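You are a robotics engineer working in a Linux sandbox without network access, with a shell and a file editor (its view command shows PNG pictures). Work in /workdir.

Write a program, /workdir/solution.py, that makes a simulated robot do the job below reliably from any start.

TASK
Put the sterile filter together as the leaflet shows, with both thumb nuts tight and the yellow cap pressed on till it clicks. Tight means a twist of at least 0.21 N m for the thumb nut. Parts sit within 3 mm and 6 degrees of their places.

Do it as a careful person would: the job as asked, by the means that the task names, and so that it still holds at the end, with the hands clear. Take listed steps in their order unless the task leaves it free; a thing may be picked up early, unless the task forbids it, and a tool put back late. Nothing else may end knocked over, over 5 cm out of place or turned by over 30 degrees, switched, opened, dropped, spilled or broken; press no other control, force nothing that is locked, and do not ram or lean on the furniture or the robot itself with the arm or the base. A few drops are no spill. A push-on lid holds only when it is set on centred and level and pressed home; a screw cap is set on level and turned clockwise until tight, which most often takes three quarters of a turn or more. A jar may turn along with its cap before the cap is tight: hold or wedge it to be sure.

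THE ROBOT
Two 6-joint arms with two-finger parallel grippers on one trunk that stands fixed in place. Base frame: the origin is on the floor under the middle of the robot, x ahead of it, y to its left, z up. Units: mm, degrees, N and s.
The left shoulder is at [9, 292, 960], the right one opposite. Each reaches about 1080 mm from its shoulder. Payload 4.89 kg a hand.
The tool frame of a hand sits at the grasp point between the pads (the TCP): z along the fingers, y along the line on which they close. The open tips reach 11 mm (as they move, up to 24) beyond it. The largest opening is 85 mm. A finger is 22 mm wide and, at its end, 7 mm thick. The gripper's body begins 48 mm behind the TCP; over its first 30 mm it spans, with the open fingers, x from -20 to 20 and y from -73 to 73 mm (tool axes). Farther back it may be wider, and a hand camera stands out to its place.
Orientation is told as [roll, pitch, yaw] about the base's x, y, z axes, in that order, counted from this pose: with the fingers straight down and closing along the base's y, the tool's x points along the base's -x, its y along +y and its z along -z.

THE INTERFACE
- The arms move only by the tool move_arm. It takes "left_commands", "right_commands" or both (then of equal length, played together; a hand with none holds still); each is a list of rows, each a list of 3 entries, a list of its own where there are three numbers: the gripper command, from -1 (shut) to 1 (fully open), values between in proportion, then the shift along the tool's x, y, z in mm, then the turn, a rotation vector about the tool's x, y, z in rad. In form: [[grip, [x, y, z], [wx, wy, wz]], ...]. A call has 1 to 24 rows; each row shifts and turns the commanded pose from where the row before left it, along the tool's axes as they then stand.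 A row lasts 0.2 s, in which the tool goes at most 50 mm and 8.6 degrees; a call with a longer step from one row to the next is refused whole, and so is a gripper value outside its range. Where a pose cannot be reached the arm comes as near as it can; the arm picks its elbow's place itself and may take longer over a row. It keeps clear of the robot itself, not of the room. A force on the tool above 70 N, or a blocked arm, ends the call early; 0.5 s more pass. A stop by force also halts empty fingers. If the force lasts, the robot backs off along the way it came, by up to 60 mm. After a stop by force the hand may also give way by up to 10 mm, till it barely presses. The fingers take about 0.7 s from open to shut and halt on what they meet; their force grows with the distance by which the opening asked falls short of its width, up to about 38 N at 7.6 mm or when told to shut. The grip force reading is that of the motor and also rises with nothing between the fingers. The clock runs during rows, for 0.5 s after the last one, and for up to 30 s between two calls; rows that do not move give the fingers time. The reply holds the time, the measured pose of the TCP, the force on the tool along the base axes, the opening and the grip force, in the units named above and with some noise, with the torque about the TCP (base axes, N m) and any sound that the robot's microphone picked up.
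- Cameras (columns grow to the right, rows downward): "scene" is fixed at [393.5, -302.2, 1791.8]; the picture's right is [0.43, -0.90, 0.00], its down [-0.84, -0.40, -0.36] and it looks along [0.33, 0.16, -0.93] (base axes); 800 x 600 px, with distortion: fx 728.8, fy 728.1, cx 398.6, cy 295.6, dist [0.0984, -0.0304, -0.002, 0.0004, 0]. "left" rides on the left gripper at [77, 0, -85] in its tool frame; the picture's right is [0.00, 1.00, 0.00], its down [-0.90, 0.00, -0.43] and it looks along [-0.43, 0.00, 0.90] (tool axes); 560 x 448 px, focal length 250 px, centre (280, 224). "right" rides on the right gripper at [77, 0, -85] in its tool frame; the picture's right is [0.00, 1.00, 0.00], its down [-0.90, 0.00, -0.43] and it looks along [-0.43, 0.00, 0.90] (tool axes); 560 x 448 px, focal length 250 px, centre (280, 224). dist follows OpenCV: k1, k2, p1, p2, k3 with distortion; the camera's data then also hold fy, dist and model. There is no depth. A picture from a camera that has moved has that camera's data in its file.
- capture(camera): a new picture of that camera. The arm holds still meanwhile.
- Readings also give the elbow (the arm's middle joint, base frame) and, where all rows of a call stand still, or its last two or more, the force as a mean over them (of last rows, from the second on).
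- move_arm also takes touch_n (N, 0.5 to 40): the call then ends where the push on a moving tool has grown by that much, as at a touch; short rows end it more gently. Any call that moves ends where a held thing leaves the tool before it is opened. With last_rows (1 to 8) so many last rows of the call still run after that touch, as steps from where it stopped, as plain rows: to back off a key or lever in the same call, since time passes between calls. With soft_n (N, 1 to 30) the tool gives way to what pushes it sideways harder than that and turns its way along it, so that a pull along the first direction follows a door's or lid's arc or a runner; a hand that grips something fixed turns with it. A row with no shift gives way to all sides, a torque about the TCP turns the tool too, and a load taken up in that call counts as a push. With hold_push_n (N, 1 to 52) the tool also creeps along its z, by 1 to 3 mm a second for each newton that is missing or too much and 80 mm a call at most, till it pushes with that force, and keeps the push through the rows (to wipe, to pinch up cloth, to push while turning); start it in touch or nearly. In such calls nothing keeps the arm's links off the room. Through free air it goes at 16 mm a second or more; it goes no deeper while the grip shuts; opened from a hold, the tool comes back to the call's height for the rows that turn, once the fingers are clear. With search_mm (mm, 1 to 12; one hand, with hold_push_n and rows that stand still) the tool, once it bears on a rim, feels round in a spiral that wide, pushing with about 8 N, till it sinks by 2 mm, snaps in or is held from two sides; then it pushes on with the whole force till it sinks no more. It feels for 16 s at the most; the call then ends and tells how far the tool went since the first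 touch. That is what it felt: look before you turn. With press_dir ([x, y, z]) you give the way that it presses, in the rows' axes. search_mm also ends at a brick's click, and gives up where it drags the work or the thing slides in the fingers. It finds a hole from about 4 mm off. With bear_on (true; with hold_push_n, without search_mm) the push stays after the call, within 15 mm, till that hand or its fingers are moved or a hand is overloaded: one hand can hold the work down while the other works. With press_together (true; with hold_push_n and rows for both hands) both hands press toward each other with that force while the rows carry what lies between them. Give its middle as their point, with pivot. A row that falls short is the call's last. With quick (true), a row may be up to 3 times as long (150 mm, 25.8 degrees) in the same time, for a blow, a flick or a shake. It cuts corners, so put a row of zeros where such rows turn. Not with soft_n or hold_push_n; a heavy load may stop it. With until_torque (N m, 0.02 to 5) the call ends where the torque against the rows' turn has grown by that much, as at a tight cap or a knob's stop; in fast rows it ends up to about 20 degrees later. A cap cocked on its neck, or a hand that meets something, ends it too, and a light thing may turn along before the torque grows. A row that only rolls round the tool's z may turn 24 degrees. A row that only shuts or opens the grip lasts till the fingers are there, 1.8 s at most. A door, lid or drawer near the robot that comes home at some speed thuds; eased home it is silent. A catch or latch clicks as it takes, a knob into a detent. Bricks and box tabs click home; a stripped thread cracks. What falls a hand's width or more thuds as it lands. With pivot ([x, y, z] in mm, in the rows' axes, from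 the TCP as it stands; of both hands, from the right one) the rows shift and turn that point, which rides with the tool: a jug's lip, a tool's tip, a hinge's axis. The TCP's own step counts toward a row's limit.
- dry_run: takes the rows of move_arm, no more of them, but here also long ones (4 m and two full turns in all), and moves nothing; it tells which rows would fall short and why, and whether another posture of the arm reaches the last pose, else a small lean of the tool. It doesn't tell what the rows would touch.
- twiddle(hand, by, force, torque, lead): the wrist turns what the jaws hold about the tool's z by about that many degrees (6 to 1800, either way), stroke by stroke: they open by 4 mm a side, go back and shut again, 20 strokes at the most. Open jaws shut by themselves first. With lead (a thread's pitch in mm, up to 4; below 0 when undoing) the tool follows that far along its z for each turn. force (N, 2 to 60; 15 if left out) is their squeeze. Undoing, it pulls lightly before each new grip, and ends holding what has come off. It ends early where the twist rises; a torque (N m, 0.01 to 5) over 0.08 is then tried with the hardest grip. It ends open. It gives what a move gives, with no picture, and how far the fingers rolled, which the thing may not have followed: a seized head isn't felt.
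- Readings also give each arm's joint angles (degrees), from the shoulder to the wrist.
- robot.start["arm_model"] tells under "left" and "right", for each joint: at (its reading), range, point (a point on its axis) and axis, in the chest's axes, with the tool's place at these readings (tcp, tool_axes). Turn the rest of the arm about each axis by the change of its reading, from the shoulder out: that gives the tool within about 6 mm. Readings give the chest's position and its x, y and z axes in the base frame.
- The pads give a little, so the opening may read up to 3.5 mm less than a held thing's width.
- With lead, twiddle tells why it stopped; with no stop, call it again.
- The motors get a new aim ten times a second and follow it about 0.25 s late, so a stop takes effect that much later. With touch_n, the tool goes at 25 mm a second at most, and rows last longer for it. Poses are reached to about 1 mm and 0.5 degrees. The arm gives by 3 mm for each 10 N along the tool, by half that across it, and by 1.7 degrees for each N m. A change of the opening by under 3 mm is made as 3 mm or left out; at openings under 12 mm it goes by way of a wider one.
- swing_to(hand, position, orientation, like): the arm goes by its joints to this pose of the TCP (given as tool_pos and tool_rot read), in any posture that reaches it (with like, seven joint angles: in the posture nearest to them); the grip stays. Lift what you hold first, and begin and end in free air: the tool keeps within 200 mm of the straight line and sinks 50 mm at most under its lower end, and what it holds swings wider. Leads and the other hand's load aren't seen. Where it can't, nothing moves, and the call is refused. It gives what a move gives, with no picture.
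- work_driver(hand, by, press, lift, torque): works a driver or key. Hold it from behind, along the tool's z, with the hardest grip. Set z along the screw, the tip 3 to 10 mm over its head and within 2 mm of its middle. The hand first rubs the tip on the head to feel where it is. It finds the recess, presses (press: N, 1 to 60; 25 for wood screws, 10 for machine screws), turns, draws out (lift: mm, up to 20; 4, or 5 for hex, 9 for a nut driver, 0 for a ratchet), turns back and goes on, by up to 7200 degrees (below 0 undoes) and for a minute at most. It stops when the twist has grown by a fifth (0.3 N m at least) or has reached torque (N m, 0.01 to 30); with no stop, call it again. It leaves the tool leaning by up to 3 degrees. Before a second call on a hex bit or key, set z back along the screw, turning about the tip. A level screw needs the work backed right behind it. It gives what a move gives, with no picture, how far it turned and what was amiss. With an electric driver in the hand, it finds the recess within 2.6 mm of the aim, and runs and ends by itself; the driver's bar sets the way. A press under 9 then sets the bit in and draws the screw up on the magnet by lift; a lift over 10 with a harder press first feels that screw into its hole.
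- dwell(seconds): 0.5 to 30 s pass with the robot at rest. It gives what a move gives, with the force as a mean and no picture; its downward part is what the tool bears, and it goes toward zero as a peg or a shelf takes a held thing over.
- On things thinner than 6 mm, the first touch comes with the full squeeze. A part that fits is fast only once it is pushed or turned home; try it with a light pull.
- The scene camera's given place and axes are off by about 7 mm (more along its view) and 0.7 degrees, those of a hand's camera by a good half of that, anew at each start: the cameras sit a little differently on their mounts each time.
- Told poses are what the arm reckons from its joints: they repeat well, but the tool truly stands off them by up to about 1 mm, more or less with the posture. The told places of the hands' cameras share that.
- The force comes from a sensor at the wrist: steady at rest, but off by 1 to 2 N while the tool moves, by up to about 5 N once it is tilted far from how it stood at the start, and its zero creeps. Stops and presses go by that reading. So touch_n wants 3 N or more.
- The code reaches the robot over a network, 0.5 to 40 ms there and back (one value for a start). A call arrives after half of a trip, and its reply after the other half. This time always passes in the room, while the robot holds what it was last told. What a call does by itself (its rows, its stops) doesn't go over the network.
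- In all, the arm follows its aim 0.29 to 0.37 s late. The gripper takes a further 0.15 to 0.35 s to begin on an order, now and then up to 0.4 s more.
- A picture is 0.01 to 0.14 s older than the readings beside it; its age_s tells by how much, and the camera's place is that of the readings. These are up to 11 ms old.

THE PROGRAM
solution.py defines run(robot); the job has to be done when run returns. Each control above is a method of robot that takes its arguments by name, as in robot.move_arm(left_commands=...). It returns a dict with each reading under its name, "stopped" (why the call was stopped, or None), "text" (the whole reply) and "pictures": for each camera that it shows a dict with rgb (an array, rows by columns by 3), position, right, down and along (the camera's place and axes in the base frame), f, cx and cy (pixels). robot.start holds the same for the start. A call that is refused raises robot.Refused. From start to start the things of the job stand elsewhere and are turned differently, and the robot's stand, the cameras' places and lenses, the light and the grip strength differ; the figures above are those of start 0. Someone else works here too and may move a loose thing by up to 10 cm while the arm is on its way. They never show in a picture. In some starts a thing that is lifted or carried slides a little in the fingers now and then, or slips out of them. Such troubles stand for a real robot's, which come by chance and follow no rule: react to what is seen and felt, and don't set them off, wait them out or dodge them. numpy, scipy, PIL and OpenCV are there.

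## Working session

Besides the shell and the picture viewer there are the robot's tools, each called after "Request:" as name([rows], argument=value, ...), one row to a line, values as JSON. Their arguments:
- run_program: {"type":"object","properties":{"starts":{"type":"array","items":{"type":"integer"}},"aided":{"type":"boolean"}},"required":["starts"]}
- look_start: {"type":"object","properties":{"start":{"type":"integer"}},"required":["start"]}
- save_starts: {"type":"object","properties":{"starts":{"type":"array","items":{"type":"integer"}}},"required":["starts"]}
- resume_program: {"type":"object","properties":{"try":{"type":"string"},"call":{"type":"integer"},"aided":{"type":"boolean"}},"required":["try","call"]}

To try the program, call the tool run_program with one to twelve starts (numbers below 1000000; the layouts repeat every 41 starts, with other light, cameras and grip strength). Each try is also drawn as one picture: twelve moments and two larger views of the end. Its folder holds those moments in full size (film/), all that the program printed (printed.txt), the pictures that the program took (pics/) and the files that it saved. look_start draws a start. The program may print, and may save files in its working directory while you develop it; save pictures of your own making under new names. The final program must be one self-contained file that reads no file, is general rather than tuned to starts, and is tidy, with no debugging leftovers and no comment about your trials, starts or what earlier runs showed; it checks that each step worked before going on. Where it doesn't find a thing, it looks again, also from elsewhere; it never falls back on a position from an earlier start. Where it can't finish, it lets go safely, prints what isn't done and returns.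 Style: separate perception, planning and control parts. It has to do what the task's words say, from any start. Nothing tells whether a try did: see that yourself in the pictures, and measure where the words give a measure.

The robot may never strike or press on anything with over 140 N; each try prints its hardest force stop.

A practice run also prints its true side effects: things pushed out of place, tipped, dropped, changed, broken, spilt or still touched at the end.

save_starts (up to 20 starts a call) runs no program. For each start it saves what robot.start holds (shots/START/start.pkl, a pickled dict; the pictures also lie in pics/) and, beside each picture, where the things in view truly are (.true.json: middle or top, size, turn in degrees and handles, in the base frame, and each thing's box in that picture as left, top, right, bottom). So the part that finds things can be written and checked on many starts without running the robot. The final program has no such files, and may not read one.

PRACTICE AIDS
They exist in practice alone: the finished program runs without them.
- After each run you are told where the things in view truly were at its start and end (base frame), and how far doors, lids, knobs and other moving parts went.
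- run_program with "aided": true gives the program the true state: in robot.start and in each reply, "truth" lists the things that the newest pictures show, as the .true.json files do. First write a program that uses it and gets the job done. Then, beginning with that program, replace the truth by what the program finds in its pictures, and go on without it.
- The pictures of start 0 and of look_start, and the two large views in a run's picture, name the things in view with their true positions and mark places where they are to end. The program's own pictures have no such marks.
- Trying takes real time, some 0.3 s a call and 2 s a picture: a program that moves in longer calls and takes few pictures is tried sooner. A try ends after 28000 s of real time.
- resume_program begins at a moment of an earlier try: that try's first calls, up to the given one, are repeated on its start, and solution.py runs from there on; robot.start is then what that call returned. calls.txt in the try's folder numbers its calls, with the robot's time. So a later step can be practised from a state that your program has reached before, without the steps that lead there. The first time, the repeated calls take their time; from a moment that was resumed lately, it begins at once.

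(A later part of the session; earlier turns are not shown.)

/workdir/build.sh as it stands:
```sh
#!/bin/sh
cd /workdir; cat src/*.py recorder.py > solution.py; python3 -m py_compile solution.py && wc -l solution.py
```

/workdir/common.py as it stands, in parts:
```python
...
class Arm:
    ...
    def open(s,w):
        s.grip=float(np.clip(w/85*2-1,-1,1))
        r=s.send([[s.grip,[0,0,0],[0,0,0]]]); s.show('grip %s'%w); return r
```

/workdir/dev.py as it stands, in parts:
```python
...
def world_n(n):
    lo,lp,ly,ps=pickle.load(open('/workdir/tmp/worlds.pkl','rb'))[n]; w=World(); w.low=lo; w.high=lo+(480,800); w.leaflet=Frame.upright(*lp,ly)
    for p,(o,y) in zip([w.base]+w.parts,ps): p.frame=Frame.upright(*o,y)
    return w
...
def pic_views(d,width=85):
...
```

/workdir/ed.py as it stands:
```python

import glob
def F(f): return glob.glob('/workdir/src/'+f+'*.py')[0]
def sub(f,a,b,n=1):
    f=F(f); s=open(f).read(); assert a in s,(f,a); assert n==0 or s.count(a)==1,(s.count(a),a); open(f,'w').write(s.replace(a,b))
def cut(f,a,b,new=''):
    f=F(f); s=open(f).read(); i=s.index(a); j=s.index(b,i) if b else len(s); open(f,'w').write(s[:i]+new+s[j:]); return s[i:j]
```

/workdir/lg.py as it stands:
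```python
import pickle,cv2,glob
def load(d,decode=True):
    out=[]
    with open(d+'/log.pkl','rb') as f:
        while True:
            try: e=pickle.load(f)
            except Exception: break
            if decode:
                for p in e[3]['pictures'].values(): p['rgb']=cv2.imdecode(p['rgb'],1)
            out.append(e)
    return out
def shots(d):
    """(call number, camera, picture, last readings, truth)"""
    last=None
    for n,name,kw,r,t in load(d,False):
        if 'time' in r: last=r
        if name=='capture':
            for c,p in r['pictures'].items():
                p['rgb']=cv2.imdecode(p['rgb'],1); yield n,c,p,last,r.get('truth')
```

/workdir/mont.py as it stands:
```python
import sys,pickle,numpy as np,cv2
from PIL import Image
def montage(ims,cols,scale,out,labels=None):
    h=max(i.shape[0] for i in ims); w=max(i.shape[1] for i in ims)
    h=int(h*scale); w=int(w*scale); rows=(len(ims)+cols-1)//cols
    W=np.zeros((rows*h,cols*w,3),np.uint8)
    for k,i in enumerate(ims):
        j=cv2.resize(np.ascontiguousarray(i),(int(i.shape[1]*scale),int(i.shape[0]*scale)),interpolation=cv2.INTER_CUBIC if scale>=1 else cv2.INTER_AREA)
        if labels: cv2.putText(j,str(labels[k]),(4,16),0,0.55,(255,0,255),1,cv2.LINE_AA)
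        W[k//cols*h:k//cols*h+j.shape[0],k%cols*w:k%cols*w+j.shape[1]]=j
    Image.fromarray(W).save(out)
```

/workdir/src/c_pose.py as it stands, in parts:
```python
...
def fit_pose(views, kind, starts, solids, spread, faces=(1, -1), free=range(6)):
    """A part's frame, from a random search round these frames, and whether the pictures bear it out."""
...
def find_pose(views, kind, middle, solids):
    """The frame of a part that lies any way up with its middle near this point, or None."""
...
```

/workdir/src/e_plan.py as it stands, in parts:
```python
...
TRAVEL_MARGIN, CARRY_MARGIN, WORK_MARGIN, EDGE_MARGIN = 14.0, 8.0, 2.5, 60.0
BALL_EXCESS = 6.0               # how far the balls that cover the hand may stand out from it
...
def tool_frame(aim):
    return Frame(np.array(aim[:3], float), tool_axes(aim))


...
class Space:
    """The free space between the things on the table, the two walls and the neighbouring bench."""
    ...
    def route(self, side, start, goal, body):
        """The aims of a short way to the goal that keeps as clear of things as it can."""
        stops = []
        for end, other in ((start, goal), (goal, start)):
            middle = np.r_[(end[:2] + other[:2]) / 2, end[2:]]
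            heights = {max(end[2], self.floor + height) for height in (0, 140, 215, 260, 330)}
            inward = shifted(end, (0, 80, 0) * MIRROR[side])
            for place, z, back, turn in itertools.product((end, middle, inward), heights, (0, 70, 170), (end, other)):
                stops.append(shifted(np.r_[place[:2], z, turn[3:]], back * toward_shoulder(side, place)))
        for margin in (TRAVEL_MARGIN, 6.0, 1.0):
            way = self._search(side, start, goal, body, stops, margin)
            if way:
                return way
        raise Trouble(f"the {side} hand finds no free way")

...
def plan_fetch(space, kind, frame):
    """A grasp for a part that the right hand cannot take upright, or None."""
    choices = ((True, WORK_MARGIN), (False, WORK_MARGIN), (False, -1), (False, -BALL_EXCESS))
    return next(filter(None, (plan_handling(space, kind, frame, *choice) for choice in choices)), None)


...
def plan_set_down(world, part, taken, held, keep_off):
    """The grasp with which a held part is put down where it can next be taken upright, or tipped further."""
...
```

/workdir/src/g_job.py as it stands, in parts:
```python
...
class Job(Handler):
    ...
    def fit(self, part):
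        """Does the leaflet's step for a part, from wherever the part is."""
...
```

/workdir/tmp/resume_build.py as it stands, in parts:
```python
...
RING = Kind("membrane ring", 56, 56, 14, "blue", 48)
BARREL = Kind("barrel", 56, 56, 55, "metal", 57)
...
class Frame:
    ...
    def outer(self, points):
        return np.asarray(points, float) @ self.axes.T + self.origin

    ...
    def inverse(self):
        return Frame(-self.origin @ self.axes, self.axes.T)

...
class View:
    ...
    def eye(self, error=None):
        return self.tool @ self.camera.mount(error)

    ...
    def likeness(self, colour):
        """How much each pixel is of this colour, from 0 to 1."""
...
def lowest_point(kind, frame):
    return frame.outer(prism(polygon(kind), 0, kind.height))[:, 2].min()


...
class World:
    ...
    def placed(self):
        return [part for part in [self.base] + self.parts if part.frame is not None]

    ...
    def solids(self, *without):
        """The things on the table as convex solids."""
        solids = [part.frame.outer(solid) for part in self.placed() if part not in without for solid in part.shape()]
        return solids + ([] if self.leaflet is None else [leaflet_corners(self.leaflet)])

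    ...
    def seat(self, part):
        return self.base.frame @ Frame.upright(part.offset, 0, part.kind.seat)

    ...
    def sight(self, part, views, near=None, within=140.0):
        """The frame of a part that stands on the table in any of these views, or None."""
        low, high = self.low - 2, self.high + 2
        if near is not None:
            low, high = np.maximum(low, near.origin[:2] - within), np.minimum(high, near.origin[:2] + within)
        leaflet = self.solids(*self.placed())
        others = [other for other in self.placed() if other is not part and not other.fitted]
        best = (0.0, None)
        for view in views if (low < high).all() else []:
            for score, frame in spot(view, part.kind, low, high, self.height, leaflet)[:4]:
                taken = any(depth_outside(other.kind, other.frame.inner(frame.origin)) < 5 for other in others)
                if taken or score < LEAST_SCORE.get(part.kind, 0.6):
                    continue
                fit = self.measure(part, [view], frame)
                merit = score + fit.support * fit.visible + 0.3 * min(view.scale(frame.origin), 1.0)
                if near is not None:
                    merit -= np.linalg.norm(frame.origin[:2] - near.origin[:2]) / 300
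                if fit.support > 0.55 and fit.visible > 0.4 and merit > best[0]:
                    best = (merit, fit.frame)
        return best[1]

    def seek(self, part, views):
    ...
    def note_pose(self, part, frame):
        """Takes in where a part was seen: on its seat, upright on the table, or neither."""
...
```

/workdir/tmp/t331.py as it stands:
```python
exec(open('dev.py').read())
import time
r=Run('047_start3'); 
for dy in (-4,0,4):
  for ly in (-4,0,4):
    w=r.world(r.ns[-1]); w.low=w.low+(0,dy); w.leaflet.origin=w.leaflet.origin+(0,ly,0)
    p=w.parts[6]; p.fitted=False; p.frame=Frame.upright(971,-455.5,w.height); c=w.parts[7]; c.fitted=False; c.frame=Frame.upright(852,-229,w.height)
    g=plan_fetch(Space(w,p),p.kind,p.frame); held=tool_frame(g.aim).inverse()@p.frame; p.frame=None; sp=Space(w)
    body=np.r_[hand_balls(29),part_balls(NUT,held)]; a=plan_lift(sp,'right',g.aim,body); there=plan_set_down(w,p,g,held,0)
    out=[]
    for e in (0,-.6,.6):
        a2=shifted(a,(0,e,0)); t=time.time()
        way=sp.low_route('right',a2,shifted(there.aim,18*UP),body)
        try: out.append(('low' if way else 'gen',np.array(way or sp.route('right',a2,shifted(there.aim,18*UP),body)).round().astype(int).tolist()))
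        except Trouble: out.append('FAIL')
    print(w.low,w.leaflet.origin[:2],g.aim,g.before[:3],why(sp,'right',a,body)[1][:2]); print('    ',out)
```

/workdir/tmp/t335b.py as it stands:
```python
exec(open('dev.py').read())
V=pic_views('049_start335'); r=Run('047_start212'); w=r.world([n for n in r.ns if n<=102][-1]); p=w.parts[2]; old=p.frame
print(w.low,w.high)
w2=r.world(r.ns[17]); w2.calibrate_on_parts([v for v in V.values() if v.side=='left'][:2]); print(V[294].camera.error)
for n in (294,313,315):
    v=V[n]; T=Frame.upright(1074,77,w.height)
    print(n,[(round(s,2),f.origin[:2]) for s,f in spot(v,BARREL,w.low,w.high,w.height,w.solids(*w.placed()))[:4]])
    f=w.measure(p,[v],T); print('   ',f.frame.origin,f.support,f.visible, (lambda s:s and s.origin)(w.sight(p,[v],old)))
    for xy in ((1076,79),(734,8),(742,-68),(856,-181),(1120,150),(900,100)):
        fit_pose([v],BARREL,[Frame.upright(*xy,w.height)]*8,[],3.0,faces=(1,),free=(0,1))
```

```bash
cd /workdir; export OMP_NUM_THREADS=1 OPENBLAS_NUM_THREADS=1
cat > tmp/e.py <<'EOF'
from ed import *
sub('e_', "for margin in (TRAVEL_MARGIN, 6.0, 1.0):", "for margin in (TRAVEL_MARGIN, 6.0, 1.0, -2.0, -BALL_EXCESS):")
sub('d_', """                if fit.support > 0.55 and fit.visible > 0.4 and merit > best[0]:
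                    best = (merit, fit.frame)
        return best[1]
""", """                if fit.visible <= 0.4 or merit <= best[0]:
                    continue
                if fit.support > 0.55:
                    best = (merit, fit.frame)
                elif part.kind is BARREL:   # seen against the grey wall, only its edges stand out
                    frame, borne_out = fit_pose([view], BARREL, [frame] * 8, [], 3.0, faces=(1,), free=(0, 1))
                    best = (merit, frame) if borne_out else best
        return best[1]
""")
EOF
python3 -c "exec(open('tmp/e.py').read())"; ./build.sh; time python3 tmp/t331.py 2>&1 | cut -c1-400; time python3 tmp/t335b.py 2>&1 | cut -c1-250; cat dev.py; cat src/f_control.py
```

```text
2096 solution.py
[ 612. -584.] [ 908. -196.] [ 969.85 -453.03  767.27  -65.     -9.  ] [ 969.85 -453.03  825.27] [(19, 25, 0.3, [1002.0, -424.0, 956.0, 22.0]), (0, 2, 9.7, [833.0, -551.0, 1106.0, 41.0])]
     [('low', [[883, -450, 846, -65, -9], [836, -317, 785, -65, -9]]), ('low', [[883, -450, 846, -65, -9], [836, -317, 785, -65, -9]]), ('low', [[883, -450, 846, -65, -9], [836, -317, 785, -65, -9]])]
[ 612. -584.] [ 908. -192.] [ 969.85 -453.03  767.27  -65.     -9.  ] [ 969.85 -453.03  825.27] [(19, 25, -0.3, [1002.0, -424.0, 866.0, 22.0]), (0, 2, 9.7, [833.0, -551.0, 1016.0, 41.0])]
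     [('gen', [[900, -450, 785, -65, -9], [836, -317, 785, -65, -9]]), ('gen', [[900, -451, 785, -65, -9], [836, -317, 785, -65, -9]]), ('gen', [[900, -450, 880, -65, -9], [836, -317, 785, -65, -9]])]
[ 612. -584.] [ 908. -188.] [ 969.64 -453.14  767.27  -60.     -9.  ] [ 969.64 -453.14  825.27] [(19, 25, 1.0, [1000.0, -421.0, 866.0, 22.0]), (0, 2, 8.4, [830.0, -553.0, 1014.0, 41.0])]
     [('gen', [[970, -453, 880, -60, -9], [903, -385, 880, -60, -9], [836, -317, 785, -60, -9]]), ('gen', [[970, -454, 880, -60, -9], [903, -385, 880, -60, -9], [836, -317, 785, -60, -9]]), ('low', [[970, -453, 805, -60, -9], [883, -450, 805, -60, -9], [836, -317, 785, -60, -9]])]
[ 612. -580.] [ 908. -196.] [ 969.85 -453.03  767.27  -65.     -9.  ] [ 969.85 -453.03  825.27] [(19, 25, 0.3, [1002.0, -424.0, 956.0, 22.0]), (0, 2, 5.7, [833.0, -551.0, 1106.0, 41.0])]
     [('low', [[840, -417, 815, -65, -9], [836, -333, 785, -65, -9]]), ('low', [[840, -417, 815, -65, -9], [836, -333, 785, -65, -9]]), ('low', [[840, -417, 815, -65, -9], [836, -333, 785, -65, -9]])]
[ 612. -580.] [ 908. -192.] [ 969.85 -453.03  767.27  -65.     -9.  ] [ 969.85 -453.03  825.27] [(19, 25, -0.3, [1002.0, -424.0, 866.0, 22.0]), (0, 2, 5.7, [833.0, -551.0, 1016.0, 41.0])]
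     [('gen', [[900, -450, 785, -65, -9], [836, -333, 785, -65, -9]]), ('gen', [[900, -451, 785, -65, -9], [836, -333, 785, -65, -9]]), ('gen', [[900, -450, 880, -65, -9], [836, -333, 785, -65, -9]])]
[ 612. -580.] [ 908. -188.] [ 969.64 -453.14  767.27  -60.     -9.  ] [ 969.64 -453.14  825.27] [(19, 25, 1.0, [1000.0, -421.0, 866.0, 22.0]), (0, 2, 4.4, [830.0, -553.0, 1014.0, 41.0])]
     [('gen', [[970, -453, 880, -60, -9], [836, -333, 785, -60, -9]]), ('gen', [[970, -454, 880, -60, -9], [836, -333, 785, -60, -9]]), ('gen', [[900, -450, 785, -60, -9], [836, -333, 785, -60, -9]])]
[ 612. -576.] [ 908. -196.] [ 969.85 -453.03  767.27  -65.     -9.  ] [ 969.85 -453.03  825.27] [(19, 25, 0.3, [1002.0, -424.0, 956.0, 22.0]), (0, 2, 1.7, [833.0, -551.0, 1106.0, 41.0])]
     [('low', [[839, -414, 815, -65, -9], [836, -329, 785, -65, -9]]), ('low', [[839, -414, 815, -65, -9], [836, -329, 785, -65, -9]]), ('low', [[839, -413, 815, -65, -9], [836, -329, 785, -65, -9]])]
[ 612. -576.] [ 908. -192.] [ 969.85 -453.03  767.27  -65.     -9.  ] [ 969.85 -453.03  825.27] [(19, 25, -0.3, [1002.0, -424.0, 866.0, 22.0]), (0, 2, 1.7, [833.0, -551.0, 1016.0, 41.0])]
     [('gen', [[900, -450, 785, -65, -9], [836, -329, 785, -65, -9]]), ('gen', [[900, -451, 785, -65, -9], [836, -329, 785, -65, -9]]), ('gen', [[900, -450, 880, -65, -9], [836, -329, 785, -65, -9]])]
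[ 612. -576.] [ 908. -188.] [ 969.64 -453.14  767.27  -60.     -9.  ] [ 969.64 -453.14  825.27] [(0, 2, 0.4, [830.0, -553.0, 1014.0, 41.0]), (19, 25, 1.0, [1000.0, -421.0, 866.0, 22.0])]
     [('gen', [[900, -451, 880, -60, -9], [836, -329, 785, -60, -9]]), ('low', [[754, -416, 785, -60, -9], [836, -329, 785, -60, -9]]), ('gen', [[900, -450, 785, -60, -9], [836, -329, 785, -60, -9]])]
[ 664. -580.] [1144.  232.]
pose barrel 1 [1004.66   89.41  768.09] [0. 0. 1.] 0.48 0.97 True
pose barrel 1 [1003.36   87.73  768.09] [0. 0. 1.] 0.56 1.00 True
[ 5.49 -1.47  0.54  0.07 -0.28  0.61]
294 []
    [1074.97   77.22  740.59] 0.21875 1.0 None
pose barrel 1 [1075.22   77.85  768.09] [0. 0. 1.] 0.61 1.00 True
pose barrel 1 [734.     8.   768.09] [0. 0. 1.] 0.00 0.00 False
pose barrel 1 [742.   -68.   768.09] [0. 0. 1.] 0.00 0.00 False
pose barrel 1 [ 856.   -181.    768.09] [0. 0. 1.] 0.00 0.00 False
pose barrel 1 [1095.91  167.98  768.09] [0. 0. 1.] 0.16 0.40 False
pose barrel 1 [872.81  99.02 768.09] [0. 0. 1.] 0.00 0.00 False
313 [(np.float32(0.6), array([1076.,   78.])), (np.float32(0.52), array([736.,   8.])), (np.float32(0.5), array([742., -68.]))]
    [1075.74   78.19  740.59] 0.28125 1.0 None
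pose barrel 1 [1074.77   78.36  768.09] [0. 0. 1.] 0.48 0.97 True
pose barrel 1 [729.52  15.3  768.09] [0. 0. 1.] 0.31 0.70 False
pose barrel 1 [738.64 -68.54 768.09] [0. 0. 1.] 0.21 0.87 False
pose barrel 1 [ 854.11 -187.59  768.09] [0. 0. 1.] 0.48 0.48 True
pose barrel 1 [1118.88  137.96  768.09] [0. 0. 1.] 0.12 1.00 False
pose barrel 1 [895.52 104.38 768.09] [0. 0. 1.] 0.04 0.00 False
315 [(np.float32(0.68), array([1074.,   78.]))]
pose barrel 1 [1073.84   78.27  768.09] [0. 0. 1.] 0.55 0.97 True
    [1075.48   77.95  740.59] 0.46875 1.0 [1073.84   78.27  740.59]
pose barrel 1 [1073.84   78.28  768.09] [0. 0. 1.] 0.55 0.97 True
pose barrel 1 [734.     8.   768.09] [0. 0. 1.] 0.00 0.00 False
pose barrel 1 [742.   -68.   768.09] [0. 0. 1.] 0.00 0.00 False
pose barrel 1 [ 854.42 -181.15  768.09] [0. 0. 1.] 0.00 0.00 False
pose barrel 1 [1126.02  155.    768.09] [0. 0. 1.] 0.11 1.00 False
pose barrel 1 [907.2   98.44 768.09] [0. 0. 1.] 0.04 0.00 False
import glob,sys,pickle
sys.path.insert(0,'/workdir')
for f in sorted(glob.glob('/workdir/src/*.py')): exec(compile(open(f).read(),f,'exec'))
import lg
from mont import montage
np.set_printoptions(precision=2,suppress=True,linewidth=200)
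def old_views(d,cal=True):
    cam=Camera(); L=pickle.load(open(f'/workdir/runs/{d}/log.pkl','rb'))
    if cal: cam.error=np.load('/workdir/tmp/cal1.npy')[3:]; cam.calibrated=True
    for l in L:
        if 'right_tool_pos' not in l[2]:
            p=l[1]; R=np.array([p['right'],p['down'],p['along']]).T@CAMERA_AXES.T; l[2]['right_tool_pos']=p['position']-R@CAMERA_PLACE; l[2]['right_width']=85
    return [(l[0],View(cam,l[1],l[2]['right_tool_pos'],l[2]['right_width']),l[3] if len(l)>3 else None) for l in L]
def log_views(d):
    cams={'left':Camera(),'right':Camera()}; out=[]; T={}
    for n,c,p,last,t in lg.shots(d):
        v=View(cams[c],p,last[c+'_tool_pos'],last[c+'_width']); v.n=n; v.side=c; v.truth=t; out.append(v)
        for q in t or []: T[(q['name'],tuple(q.get('centre',[0])))]=q
    return out,list(T.values())
SURVEYS=sorted(glob.glob('/workdir/runs/009*')+glob.glob('/workdir/runs/010*'))
NAMES={BASE:'filter base',DISC:'porous support disc',RING:'membrane ring',BARREL:'filter barrel',SEAL:'stepped seal',PLATE:'head plate',NUT:'thumb nut',CAP:'inlet cap'}
def grey(a,lo=0,hi=1): return np.repeat((np.clip((a-lo)/(hi-lo),0,1)*255).astype(np.uint8)[...,None],3,2)
def edge(v,m):
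    im=(255*(v.rgb/255.)**0.6).astype(np.uint8); e=cv2.morphologyEx(m,cv2.MORPH_GRADIENT,np.ones((2,2)))>0; im[e]=(255,0,255); return im
def draw(v,kind,frame,size=120,z=4,hidden=()):
    pts,_=outline(kind,frame.inner(v.eye().origin)); uv=v.project(frame.outer(pts)); c=((uv.min(0)+uv.max(0))/2).round()
    M=np.array([[z,0,size*z/2-c[0]*z],[0,z,size*z/2-c[1]*z]],float); im=cv2.warpAffine((255*(v.rgb/255.)**0.7).astype(np.uint8),M,(int(size*z),int(size*z)),flags=cv2.INTER_CUBIC)
    ok=sample(v.clear(hidden),uv)>.99
    for p,o in zip(uv,ok): cv2.circle(im,tuple((M@[*p,1]).round().astype(int)),1,(255,0,255) if o else (0,255,255),-1)
    return im
def fit_dims(kind,groups,iters=10):
    """groups: list of [frame, [(view,hidden)...]]; frames and RIMS are fitted together"""
    free=(0,1) if kind.is_round else (0,1,5); moves=np.eye(6)[list(free)]; nf=len(free)
    D=np.array(RIMS[kind],float); D0=D.copy(); nd=D.size
    lay=[[(v,cv2.GaussianBlur(v.contrast(kind.colour),(0,0),0.7),v.clear(h)) for v,h in g[1]] for g in groups]
    for it in range(iters):
        win=3 if it<3 else 1.5; A=[];b=[];w=[]
        for gi,g in enumerate(groups):
            for l in lay[gi]:
                v=l[0]; RIMS[kind]=D; sl,off,wt,seen=edge_offsets(*l,kind,g[0],moves,win); e=g[0].inner(v.eye().origin)
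                p,n=outline(kind,e); px=v.project(g[0].outer(p)); al=v.project(g[0].outer(p+0.1*np.cross(UP,n)))-px; al/=np.linalg.norm(al,axis=1,keepdims=True); out=al[:,::-1]*(-1,1)
                J=np.zeros((len(p),nd+nf*len(groups))); J[:,nd+gi*nf:nd+gi*nf+nf]=sl
                for j in range(nd):
                    E=D.copy(); E.flat[j]+=0.1; RIMS[kind]=E; J[:,j]=((v.project(g[0].outer(outline(kind,e)[0]))-px)*out).sum(1)/0.1
                A.append(J); b.append(off); w.append(wt/(1+(2*off/win)**2))
        A,b,w=map(np.concatenate,(A,b,w)); N=A.T@(A*w[:,None]); N+=np.eye(len(N))*0.3; x=np.linalg.solve(N,A.T@(w*b))*1.3
        D+=x[:nd].reshape(D.shape)
        for gi,g in enumerate(groups): g[0]=g[0].nudged(x[nd+gi*nf:nd+gi*nf+nf]@moves)
    RIMS[kind]=D; print(kind.name,sum(len(g[1]) for g in groups),D.round(2).tolist(),'+-',np.sqrt(np.diag(np.linalg.inv(N)))[:nd]*0.3,'rms %.2f'%np.sqrt((w*b*b).sum()/w.sum()),groups[0][0].origin)
def world_n(n):
    lo,lp,ly,ps=pickle.load(open('/workdir/tmp/worlds.pkl','rb'))[n]; w=World(); w.low=lo; w.high=lo+(480,800); w.leaflet=Frame.upright(*lp,ly)
    for p,(o,y) in zip([w.base]+w.parts,ps): p.frame=Frame.upright(*o,y)
    return w
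def why(sp,side,aim,body):
    arm,ok=arm_balls(side,aim[None]); B=np.r_[arm[0],np.c_[tool_frame(aim).outer(body[:,:3]),body[:,3]]]
    G=np.array([(f@np.c_[B[:,:3],np.ones(len(B))].T).max(0)-B[:,3] for f in sp.room+sp.things]); o=np.argsort(G.min(1))[:3]
    return ok[0],[(int(i),int(G[i].argmin()),round(float(G[i].min()),1),B[G[i].argmin()].round().tolist()) for i in o]
dbg=print
class Run:
    def __init__(s,d):
        s.d=d if '/' in d else sorted(glob.glob(f'/workdir/runs/*{d}'))[-1]; s.log=lg.load(s.d,False); s.st={}
        with open(s.d+'/state.pkl','rb') as f:
            while True:
                try: e=pickle.load(f); s.st[e['n']]=e
                except Exception: break
        s.ns=sorted(s.st)
    def view(s,n,final=False):
        e=s.st[n]; c=Camera(); ee=[q for q in s.st.values() if q['side']==e['side']][-1] if final else e
        c.error,c.calibrated,c.table_hue=ee['err'],ee['cal'],e['hue']; p=dict(s.log[n][3]['pictures'][e['side']]); p['rgb']=cv2.imdecode(p['rgb'],1)
        return View(c,p,e['tcp'],e['w'])
    def world(s,n):
        e=s.st[n]; w=World(); F=lambda f:f and Frame(*f); w.height,w.low,w.high,w.leaflet=e['height'],e['low'],e['high'],F(e['leaflet'])
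        for p,(f,fit) in zip([w.base]+w.parts,e['parts']): p.frame,p.fitted=F(f),fit
        w.load=e['load'] and (([w.base]+w.parts)[e['load'][0]],F(e['load'][1])); return w
    def truth(s,n,kind): return [q for q in s.log[n][3].get('truth') or [] if q['name']==NAMES[kind]]
def gam(v): return (255*(v.rgb/255.)**.7).astype(np.uint8)
def pic_views(d,width=85):
    import json; from PIL import Image
    cams={'left':Camera(),'right':Camera()}; out={}
    for f in sorted(glob.glob(f'/workdir/runs/{d}/pics/*.json')):
        n,side=f.split('/')[-1][:-5].split('_')[:2]
        if side not in cams: continue
        p=json.load(open(f)); p['rgb']=np.array(Image.open(f[:-5]+'.png').convert('RGB'))
        R=np.array([p['right'],p['down'],p['along']]).T@CAMERA_AXES.T
        v=View(cams[side],p,p['position']-R@CAMERA_PLACE,width); v.side=side; out[int(n)]=v
    return out


# ======================================================================================
# Control
# ======================================================================================

MOST_ROWS = 24


class Dropped(Trouble):
    """A held part has left the fingers."""


class Bumped(Trouble):
    """The arm has met something that it did not expect."""


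class Hand:
    """One arm with its gripper and camera."""

    def __init__(self, robot, side):
        self.robot, self.side = robot, side
        self.reply = robot.start
        self.camera = Camera()
        self.sounds = ""
        self.asked_opening = self.opening
        self.commanded = self.frame

    def reading(self, name):
        return np.array(self.reply[f"{self.side}_{name}"], float)

    @property
    def opening(self):
        return float(np.clip(self.reading("width"), 0, 85))

    @property
    def frame(self):
        axes = Rotation.from_euler("xyz", self.reading("tool_rot"), degrees=True).as_matrix() * (-1, 1, -1)
        return Frame(self.reading("tool_pos"), axes)

    def aim_of(self, frame):
        """A frame near the present one as an aim, with the yaw counted as the wrist is wound."""
        yaw, pitch, _ = Rotation.from_matrix(frame.axes * (-1, 1, -1)).as_euler("ZYX", degrees=True)
        joints = self.reading("joint angles")
        wound = (joints[0] - joints[-1]) * MIRROR[self.side][1]
        return np.r_[frame.origin, wound + wrapped(yaw - wound), pitch]

    @property
    def aim(self):
        return self.aim_of(self.frame)

    def _ask(self, control, **arguments):
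        try:
            return control(**arguments)
        except self.robot.Refused as refusal:
            raise Trouble(f"the robot refused a call: {refusal}") from refusal

    def look(self):
        picture = self._ask(self.robot.capture, camera=self.side)["pictures"][self.side]
        return View(self.camera, picture, self.reading("tool_pos"), self.opening)

    def _send(self, frames, **options):
        """Plays one row for each frame. True if the call ended at a touch or twist that was asked for."""
        rows, grip = [], self.asked_opening / 42.5 - 1
        for before, after in zip([self.commanded] + frames, frames):
            step = before.inverse() @ after
            turn = Rotation.from_matrix(step.axes).as_rotvec()
            rows.append([grip, step.origin.round(4).tolist(), turn.round(7).tolist()])
        self.reply = self._ask(self.robot.move_arm, **{f"{self.side}_commands": rows}, **options)
        stopped = self.reply["stopped"]
        self.commanded = self.frame if stopped else frames[-1]
        self.sounds += self.reply.get("heard") or ""
        if stopped and "left the tool" in stopped:
            raise Dropped(stopped)
        if stopped and "asked" not in stopped and "search_mm" not in options:
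            raise Bumped(stopped)
        return bool(stopped)

    def move(self, aim, stride=36.0, **options):
        """Goes straight to an aim, easing in and out. True if a touch that was asked for ended it early."""
        for _ in range(2):
            start = self.aim_of(self.commanded)
            length = max(effort(start, aim) / stride, np.linalg.norm((aim - start)[3:]) / 8)
            if options:
                shares = np.linspace(0, 1, int(length) + 2)[1:]
            else:
                rows = np.arange(int(length) + 3)
                speeds = np.minimum(np.minimum(rows, rows[::-1]) + 1, 3)
                shares = np.r_[np.cumsum(speeds) / speeds.sum(), 1]
            frames = [tool_frame(start + (aim - start) * share) for share in shares]
            for first in range(0, len(frames), MOST_ROWS):
                if self._send(frames[first:first + MOST_ROWS], **options):
                    return True
            if self._catch_up() < 8:
                return False
            if "leant on" in self.reply["text"]:
                break
        raise Bumped(f"the {self.side} arm fell short of its aim")

    def _catch_up(self):
        """Draws the commanded pose, which can only be reckoned, toward the measured one. Returns their distance."""
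        miss = self.commanded.inverse() @ self.frame
        turn = Rotation.from_matrix(miss.axes).as_rotvec(degrees=True)
        only_friction = np.linalg.norm(miss.origin) < 2 and np.linalg.norm(turn) < 0.8
        self.commanded = self.commanded.nudged(0.6 * np.r_[miss.origin, turn]) if only_friction else self.frame
        return np.linalg.norm(miss.origin)

    def settle(self, aim, point=(0, 0, 20), tolerance=0.3):
        """Works off what friction in the joints leaves of the way, as measured at a point of the tool."""
        for _ in range(5):
            miss = self.frame.outer(point) - tool_frame(aim).outer(point)
            if np.linalg.norm(miss * (1, 1, 0.3)) < tolerance and abs(self.aim[3] - aim[3]) < tolerance:
                break
            self.move(aim)

    def grip(self, opening):
        self.asked_opening = float(np.clip(opening, 0, 85))
        self._send([self.commanded])

    def feel_round(self, push):
        """Lets a held part that rests on a rim find its way in."""
        self._send([self.commanded] * 4, hold_push_n=push, search_mm=4)
        self.commanded = self.frame

    def twiddle(self, degrees, torque):
        """Screws on what is between the fingers. True once it takes this torque."""
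        self.reply = self._ask(self.robot.twiddle, hand=self.side, by=degrees, lead=THREAD_PITCH, torque=torque)
        self.commanded, self.asked_opening = self.frame, self.opening
        return "torque asked" in (self.reply["stopped"] or "")
real	0m16.740s
user	0m16.618s
sys	0m0.092s

real	0m9.389s
user	0m9.019s
sys	0m0.396s
```

```bash
cd /workdir; ls runs/049_start329; cat runs/049_start329/printed.txt | cut -c1-200 | head -30; wc -l runs/049_start329/calls.txt; sed -n 1,5p runs/049_start329/calls.txt | cut -c1-300; ls runs/049_start329/pics | grep png | tr '\n' ' '
```

```text
calls.txt
film
film.png
pics
printed.txt
solution.py
Trying again: the membrane ring could not be gripped
Trying again: the membrane ring could not be stood within reach
The filter is assembled.
649 runs/049_start329/calls.txt
1 1.8 s move_arm
2 3.9 s move_arm
3 3.9 s capture
4 5.5 s move_arm
5 7.8 s move_arm
000_left.png 000_right.png 000_scene.png 003_left.png 007_right.png 010_left.png 014_right.png 016_right.png 019_right.png 021_right.png 023_right.png 026_right.png 028_right.png 030_right.png 033_right.png 035_right.png 037_right.png 040_right.png 045_right.png 051_right.png 056_right.png 060_right.png 063_right.png 076_right.png 078_right.png 083_right.png 095_right.png 097_right.png 098_right.png 101_right.png 103_right.png 105_right.png 108_right.png 110_right.png 113_right.png 115_right.png 118_right.png 121_right.png 137_right.png 139_right.png 141_right.png 143_right.png 146_right.png 162_right.png 164_right.png 167_right.png 170_right.png 172_right.png 190_right.png 192_right.png 194_right.png 197_right.png 200_right.png 220_right.png 222_right.png 224_right.png 227_right.png 229_right.png 244_right.png 247_right.png 249_right.png 251_right.png 253_right.png 267_right.png 270_right.png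 272_right.png 274_right.png 276_right.png 297_right.png 299_right.png 301_right.png 303_right.png 305_right.png 325_right.png 328_right.png 330_right.png 332_right.png 334_right.png 348_right.png 351_right.png 353_right.png 355_right.png 357_right.png 373_right.png 377_right.png 379_right.png 381_right.png 384_right.png 400_right.png 402_right.png 404_right.png 406_right.png 408_right.png 410_right.png 412_right.png 413_right.png 415_right.png 416_right.png 418_right.png 421_right.png 427_right.png 430_right.png 433_right.png 443_right.png 445_right.png 450_left.png 462_right.png 470_right.png 474_right.png 477_right.png 484_right.png 486_right.png 490_right.png 495_right.png 500_right.png 504_right.png 509_right.png 511_right.png 515_right.png 518_right.png 523_right.png 526_right.png 540_right.png 542_right.png 546_right.png 557_right.png 565_right.png 568_right.png 571_right.png 578_right.png 580_right.png 595_right.png 597_right.png 601_right.png 613_right.png 616_right.png 622_right.png 625_right.png 635_right.png 637_right.png 653_right.png 655_right.png 667_right.png 670_right.png 674_right.png 677_right.png 681_right.png 684_right.png 694_right.png 696_right.png 706_right.png 708_right.png 
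```

View /workdir/tmp/m329.png

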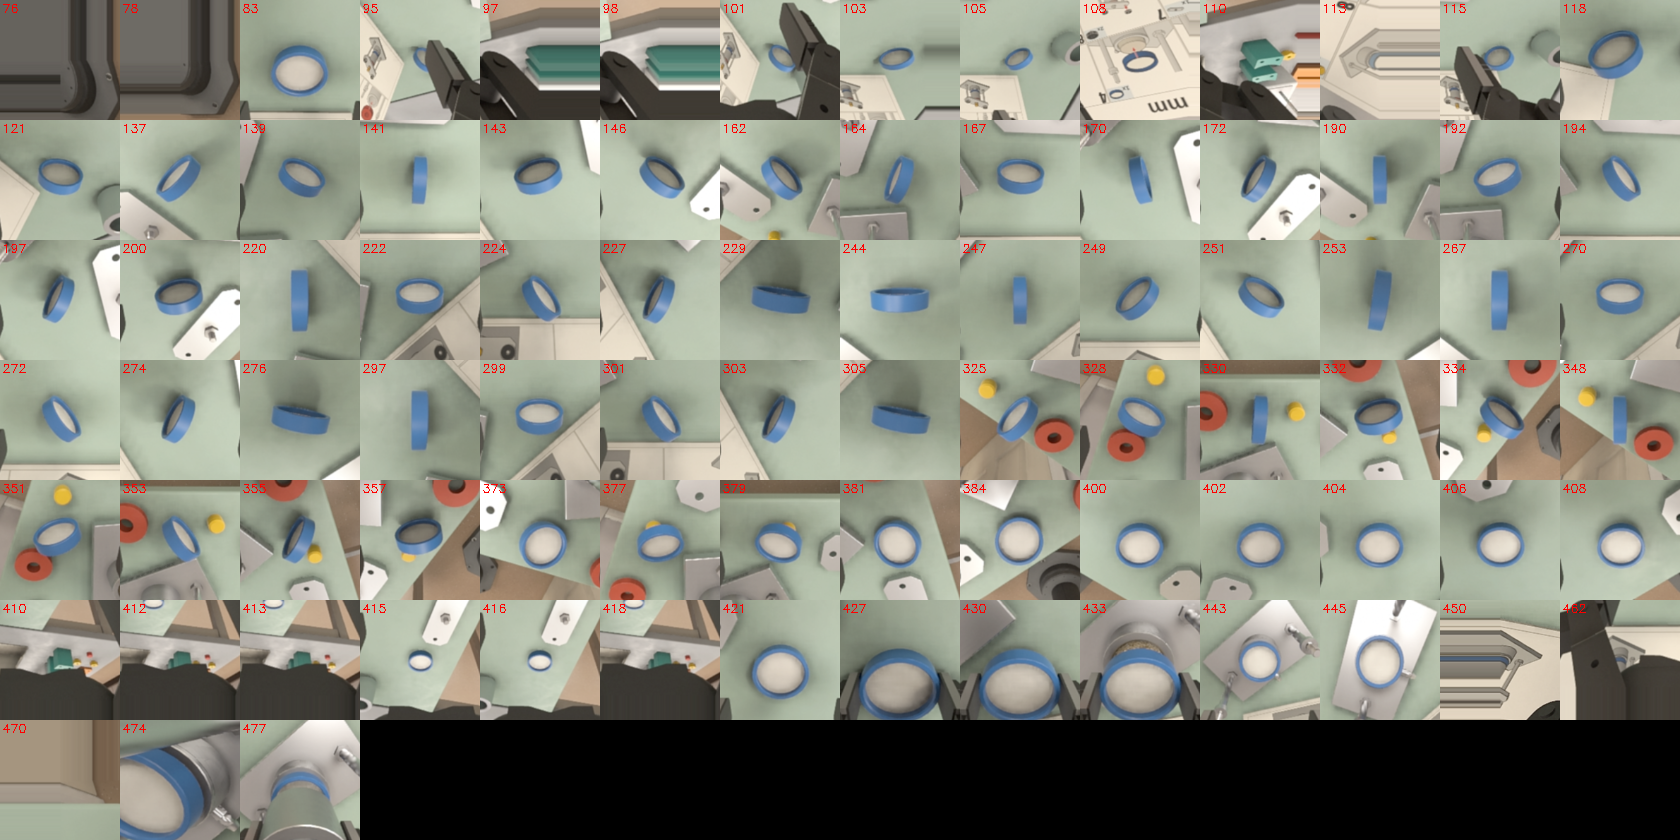

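```bash
cd /workdir; export OMP_NUM_THREADS=1 OPENBLAS_NUM_THREADS=1
cat > tmp/t329.py <<'EOF'
exec(open('dev.py').read())
V=pic_views('049_start329'); w=world_n(1)
print(w.low,w.high,w.height,[(p.kind.name,p.frame.origin) for p in w.placed()])
ring=w.parts[1]; w.parts[0].fitted=True; w.parts[0].frame=w.seat(w.parts[0])
def middle(vs):
    A=[];b=[]
    for v in vs:
        L=cv2.GaussianBlur(v.likeness('blue'),(0,0),3)>.4; L=cv2.morphologyEx(L.astype(np.uint8),cv2.MORPH_CLOSE,np.ones((25,25)))
        n,lab,st,c=cv2.connectedComponentsWithStats(L); i=1+st[1:,4].argmax(); u=c[i]
        e=v.eye(); d=e.axes@np.r_[(u-(280,224))/v.focal,1]; d/=np.linalg.norm(d); P=np.eye(3)-np.outer(d,d); A.append(P); b.append(P@e.origin)
    return np.linalg.lstsq(np.concatenate(A),np.concatenate(b),rcond=None)[0]
for ns in ((118,121),(137,139,141,143,146),(162,164,167,170,172),(190,192,194,197,200),(220,222,224,227,229),(244,247,249,251,253)):
    vs=[V[n] for n in ns]; m=middle(vs); ring.frame=None
    f=find_pose(vs,RING,m,w.solids())
    if f is None: print(ns,'none',m); continue
    w.note_pose(ring,f); ring.frame.origin[2]+=w.height-lowest_point(RING,ring.frame)
    g=plan_fetch(Space(w,ring),RING,ring.frame); print('==',ns,m,f.axes[:,2],g.side,g.aim,g.tip_by,g.hold)
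    held=tool_frame(g.aim).inverse()@ring.frame; ring.frame=None
    t=plan_set_down(w,ring,g,held,0); print('   down',t.aim,(tool_frame(t.aim)@held).axes[:,2],t.before)
EOF
python3 tmp/t329.py 2>&1 | cut -c1-260; sed -n 78,140p runs/049_start329/calls.txt | tr '\n' ';'
```

```text
[ 710. -580.] [1190.  220.] 740.0 [('base', array([ 881., -307.,  740.])), ('support disc', array([788., 117., 740.])), ('membrane ring', array([928., -16., 740.])), ('barrel', array([909., 136., 740.])), ('seal', array([ 750., -347.,  740.])), ('head plate', 
pose membrane ring 2 [934.97  31.62 766.15] [-0.75 -0.66 -0.03] 0.64 1.00 True
pose membrane ring 2 [934.95  31.59 766.15] [-0.76 -0.65 -0.04] 0.64 1.00 True
noted membrane ring [-285.98  198.72  -35.61] 28.0 -2.1 False True
== (118, 121) [935.45  32.49 767.84] [0.76 0.65 0.04] right [932.43  29.41 780.85  40.89 -21.  ] 2.0315109777372413 Hold(width=56, height=8.5, any_yaw=True, give=0.0)
   down [874.79 -77.87 780.73  85.89 -18.97] [0.07 1.   0.  ] [874.79 -77.87 838.73  85.89 -18.97]
pose membrane ring 5 [875.41 -83.65 766.46] [-0.13 -0.99 -0.01] 0.40 0.83 True
pose membrane ring 5 [875.37 -83.63 766.53] [0.14 0.99 0.01] 0.40 0.83 True
noted membrane ring [-210.7    93.08  -35.43] 28.0 -1.1 False True
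== (137, 139, 141, 143, 146) [876.87 -82.34 769.45] [0.14 0.99 0.01] left [876.79 -73.22 777.7  -97.78 -42.  ] 89.66779436047855 Hold(width=56, height=8.5, any_yaw=True, give=0.0)
   down [ 865.2  -136.73  763.48 -170.     47.67] [-0. -0.  1.] [ 865.2  -136.73  821.48 -170.     47.67]
pose membrane ring 5 [ 858.53 -160.27  764.63] [-0.98  0.18 -0.05] 0.35 0.80 True
pose membrane ring 5 [ 858.5  -160.28  764.73] [-0.98  0.18 -0.05] 0.35 0.80 True
noted membrane ring [-138.45   47.32  -36.91] 28.0 -3.3 False True
== (162, 164, 167, 170, 172) [ 858.03 -159.61  767.84] [ 0.98 -0.18  0.05] right [ 857.9  -160.17  781.45  -10.22   -9.  ] 2.929391064147339 Hold(width=56, height=8.5, any_yaw=True, give=0.0)
   down [ 874.96 -154.94  781.14  124.78   -6.07] [-0.57  0.82  0.  ] [ 874.96 -154.94  839.14  124.78   -6.07]
pose membrane ring 5 [ 861.78 -154.64  767.18] [-0.61  0.79  0.01] 0.40 0.84 True
pose membrane ring 5 [ 861.8  -154.63  767.13] [ 0.61 -0.79 -0.01] 0.40 0.84 True
noted membrane ring [-153.04   45.44  -34.81] 28.0 -0.5 False True
== (190, 192, 194, 197, 200) [ 861.88 -156.59  769.07] [-0.61  0.79  0.01] right [ 855.04 -145.92  777.21  -52.22  -45.  ] 89.53465460473832 Hold(width=56, height=8.5, any_yaw=True, give=0.0)
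   down [ 868.32 -128.32  763.79  135.     44.53] [-0. -0.  1.] [ 868.32 -128.32  821.79  135.     44.53]
pose membrane ring 5 [ 940.51 -175.33  766.37] [ 0.61 -0.79 -0.03] 0.40 0.87 True
pose membrane ring 5 [ 940.5  -175.33  766.34] [ 0.61 -0.79 -0.03] 0.40 0.87 True
noted membrane ring [-101.02  108.07  -35.44] 28.0 -1.8 False True
== (220, 222, 224, 227, 229) [ 940.94 -177.37  769.82] [-0.61  0.79  0.03] left [ 933.24 -165.82  776.68  -52.64  -51.  ] 88.2073064678312 Hold(width=56, height=8.5, any_yaw=True, give=0.0)
   down [ 886.98 -136.41  764.26 -170.     37.21] [ 0. -0.  1.] [ 886.98 -136.41  822.26 -170.     37.21]
pose membrane ring 5 [895.17 -73.83 763.57] [-0.77 -0.63  0.03] 0.37 0.90 True
pose membrane ring 5 [895.09 -73.82 763.64] [ 0.77  0.63 -0.03] 0.37 0.90 True
noted membrane ring [-203.67  104.53  -38.12] 28.0 -4.4 False True
== (244, 247, 249, 251, 253) [895.31 -76.89 769.25] [-0.77 -0.63  0.03] right [886.94 -80.46 778.06  39.19 -42.  ] 88.03957887114879 Hold(width=56, height=8.5, any_yaw=True, give=0.0)
   down [ 891.68 -125.89  763.65  110.     46.04] [0. 0. 1.] [ 891.68 -125.89  821.65  110.     46.04]
78 147.9 s move_arm;79 148.0 s capture;80 148.2 s capture;81 149.8 s move_arm;82 149.8 s capture;83 152.8 s move_arm;84 152.8 s capture;85 155.1 s move_arm;86 155.1 s capture;87 157.8 s move_arm;88 157.8 s capture;89 161.5 s move_arm;90 161.5 s capture;91 167.0 s move_arm;92 167.0 s capture;93 170.7 s move_arm;94 170.7 s capture;95 172.9 s move_arm;96 175.7 s move_arm;97 175.8 s capture;98 177.8 s move_arm;99 177.8 s capture;100 181.2 s move_arm;101 182.8 s move_arm;102 185.9 s move_arm;103 187.8 s move_arm;104 189.2 s move_arm;105 193.0 s move_arm;106 196.6 s move_arm;107 198.0 s move_arm;108 199.9 s move_arm;109 201.3 s move_arm;110 206.8 s move_arm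;111 209.1 s move_arm;112 209.1 s capture;113 212.2 s move_arm;114 212.2 s capture;115 215.3 s move_arm;116 215.3 s capture;117 218.4 s move_arm;118 218.4 s capture;119 221.1 s move_arm;120 221.1 s capture;121 226.7 s move_arm;122 228.9 s move_arm;123 231.9 s move_arm;124 233.3 s move_arm;125 234.8 s move_arm;126 236.7 s move_arm;127 238.2 s move_arm;128 242.0 s move_arm;129 245.6 s move_arm;130 247.0 s move_arm;131 248.8 s move_arm;132 250.1 s move_arm;133 254.7 s move_arm;134 254.7 s capture;135 257.8 s move_arm;136 257.8 s capture;137 260.9 s move_arm;138 260.9 s capture;139 264.0 s move_arm;140 265.4 s move_arm;
```

View /workdir/runs/049_start329/film.png

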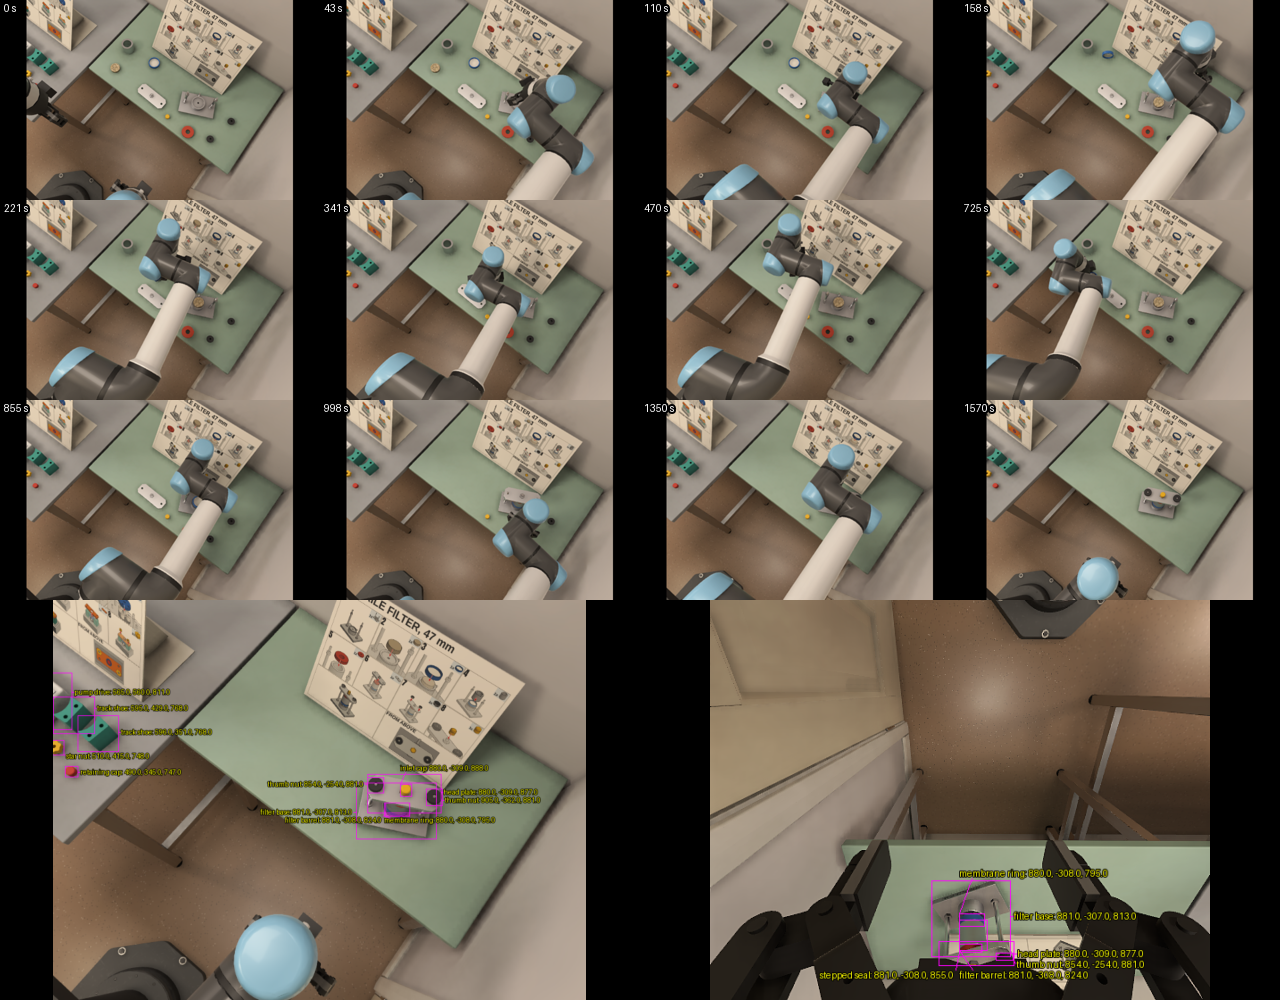

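```bash
cd /workdir; cat recorder.py; cat sab3.py | head -40; cat build.sh final.sh; sed -n 55,80p runs/049_start329/calls.txt | tr '\n' ';'; cat tmp/show.py
```

```text
# ---- development only: records every call ----
import pickle as _pk, time as _tm
class _Rec:
    def __init__(s, robot):
        s._r = robot; s.start = robot.start; s.Refused = robot.Refused; s._f = open('log.pkl', 'wb'); s._n = 0
        s._put('start', {}, robot.start)
    def _put(s, name, kw, r):
        r = dict(r)
        r['pictures'] = {k: dict(v, rgb=cv2.imencode('.png', v['rgb'], [cv2.IMWRITE_PNG_COMPRESSION, 1])[1]) for k, v in r.get('pictures', {}).items()}
        _pk.dump((s._n, name, kw, r, _tm.time()), s._f); s._f.flush(); s._n += 1
    def __getattr__(s, name):
        f = getattr(s._r, name)
        def call(**kw):
            r = f(**kw); s._put(name, kw, r); return r
        return call
_run = run
def run(robot):
    rec = _Rec(robot)
    import builtins, traceback
    np.set_printoptions(precision=2, suppress=True, linewidth=250)
    f = open('dbg.txt', 'w')
    def dbg(*a):
        builtins.print('#%d' % (rec._n - 1), *a, file=f, flush=True)
    def both(*a):
        dbg(*a); builtins.print('#%d' % (rec._n - 1), *a)
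    globals()['dbg'] = dbg; globals()['print'] = both
    look = Hand.look; st = open('state.pkl', 'wb'); init = Job.__init__; jobs = []
    def init2(s, r): init(s, r); jobs.append(s)
    def look2(h):
        v = look(h); w = jobs[0].world; ld = jobs[0].load; fr = lambda f: f and (f.origin.copy(), f.axes.copy())
        _pk.dump(dict(n=rec._n - 1, side=h.side, err=h.camera.error, cal=h.camera.calibrated, hue=h.camera.table_hue, tcp=v.tool.origin, w=v.opening, height=w.height, low=w.low, high=w.high, leaflet=fr(w.leaflet),
                      parts=[(fr(p.frame), p.fitted) for p in [w.base] + w.parts], load=ld and (([w.base] + w.parts).index(ld.part), fr(ld.frame))), st); st.flush()
        return v
    Hand.look = look2; Job.__init__ = init2
    try: _run(rec)
    except Exception: dbg(traceback.format_exc()); raise

_pf = plan_fetch; _done = set()
def plan_fetch(space, kind, frame):
    if frame.origin[0] > space.low[0] + 215 and kind not in _done:
        _done.add(kind); return None
    return _pf(space, kind, frame)
#!/bin/sh
cd /workdir; cat src/*.py recorder.py > solution.py; python3 -m py_compile solution.py && wc -l solution.py
#!/bin/sh
cd /workdir; cat src/*.py | grep -v '^ *dbg(' > solution.py; python3 -m py_compile solution.py && wc -l solution.py; grep -n dbg solution.py; awk 'length>120{print FILENAME": "FNR": "$0}' solution.py
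python3 - <<'P'
import ast,re,builtins
s=open('solution.py').read(); t=ast.parse(s)
names={n.id for n in ast.walk(t) if isinstance(n,ast.Name)}|{n.name for n in ast.walk(t) if isinstance(n,(ast.FunctionDef,ast.ClassDef))}|{n.attr for n in ast.walk(t) if isinstance(n,ast.Attribute) and isinstance(n.ctx,ast.Store)}|{a.asname or a.name for n in ast.walk(t) if isinstance(n,(ast.Import,ast.ImportFrom)) for a in n.names}
print('once:',[n for n in names if len(re.findall(r'\b%s\b'%n,s))<2])
g={}; exec(s,g)
for f in ast.walk(t):
    if isinstance(f,ast.FunctionDef):
        st={n.id for n in ast.walk(f) if isinstance(n,ast.Name) and isinstance(n.ctx,ast.Store)}|{a.arg for a in ast.walk(f) if isinstance(a,ast.arg)}|{n.name for n in ast.walk(f) if isinstance(n,(ast.FunctionDef,ast.ExceptHandler)) and n is not f}
        ld={n.id for n in ast.walk(f) if isinstance(n,ast.Name) and isinstance(n.ctx,ast.Load)}
        if st-ld-{'_','self'}: print('unused',f.name,st-ld-{'_','self'})
        u=ld-st-set(g)-set(dir(builtins))
        if u and f.col_offset<=4 and f.name!='residuals': print('undefined',f.name,u)
P
55 109.0 s move_arm;56 110.4 s move_arm;57 114.6 s move_arm;58 115.8 s move_arm;59 118.4 s move_arm;60 119.9 s move_arm;61 119.9 s capture;62 121.8 s move_arm;63 121.8 s capture;64 123.7 s move_arm;65 127.4 s move_arm;66 129.8 s move_arm;67 129.8 s capture;68 133.0 s move_arm;69 134.4 s move_arm;70 135.8 s move_arm;71 137.2 s move_arm;72 138.7 s move_arm;73 140.1 s move_arm;74 141.8 s move_arm;75 143.4 s move_arm;76 146.2 s move_arm;77 146.3 s capture;78 147.9 s move_arm;79 148.0 s capture;80 148.2 s capture;import pickle,sys,numpy as np
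np.set_printoptions(precision=1,suppress=True,linewidth=200)
f=open('/workdir/runs/%s/log.pkl'%sys.argv[1],'rb'); a,b=int(sys.argv[2]),int(sys.argv[3])
while True:
    try: n,name,kw,r,t=pickle.load(f)
    except EOFError: break
    if a<=n<=b and name!='capture':
        s='left' if 'left_commands' in kw or kw.get('hand')=='left' else 'right'
        print(n,name,s,{k:(len(v) if 'commands' in k else v) for k,v in kw.items()},r[s+'_tool_pos'],r[s+'_tool_rot'],'F',r[s+'_force'],'w',r[s+'_width'],r[s+'_joint angles'],r['stopped'])
        if len(sys.argv)>4: print(r['text'][:900])
```

```bash
cd /workdir; cat > solution.py <<'EOF'
def run(robot):
    s = robot.start
    print(s["text"][:900])
    for cam in ("right", "scene"):
        r = robot.capture(camera=cam)
        print([q for q in r.get("truth") or [] if "ring" in q["name"]])
EOF
```

```text
(no output)
```

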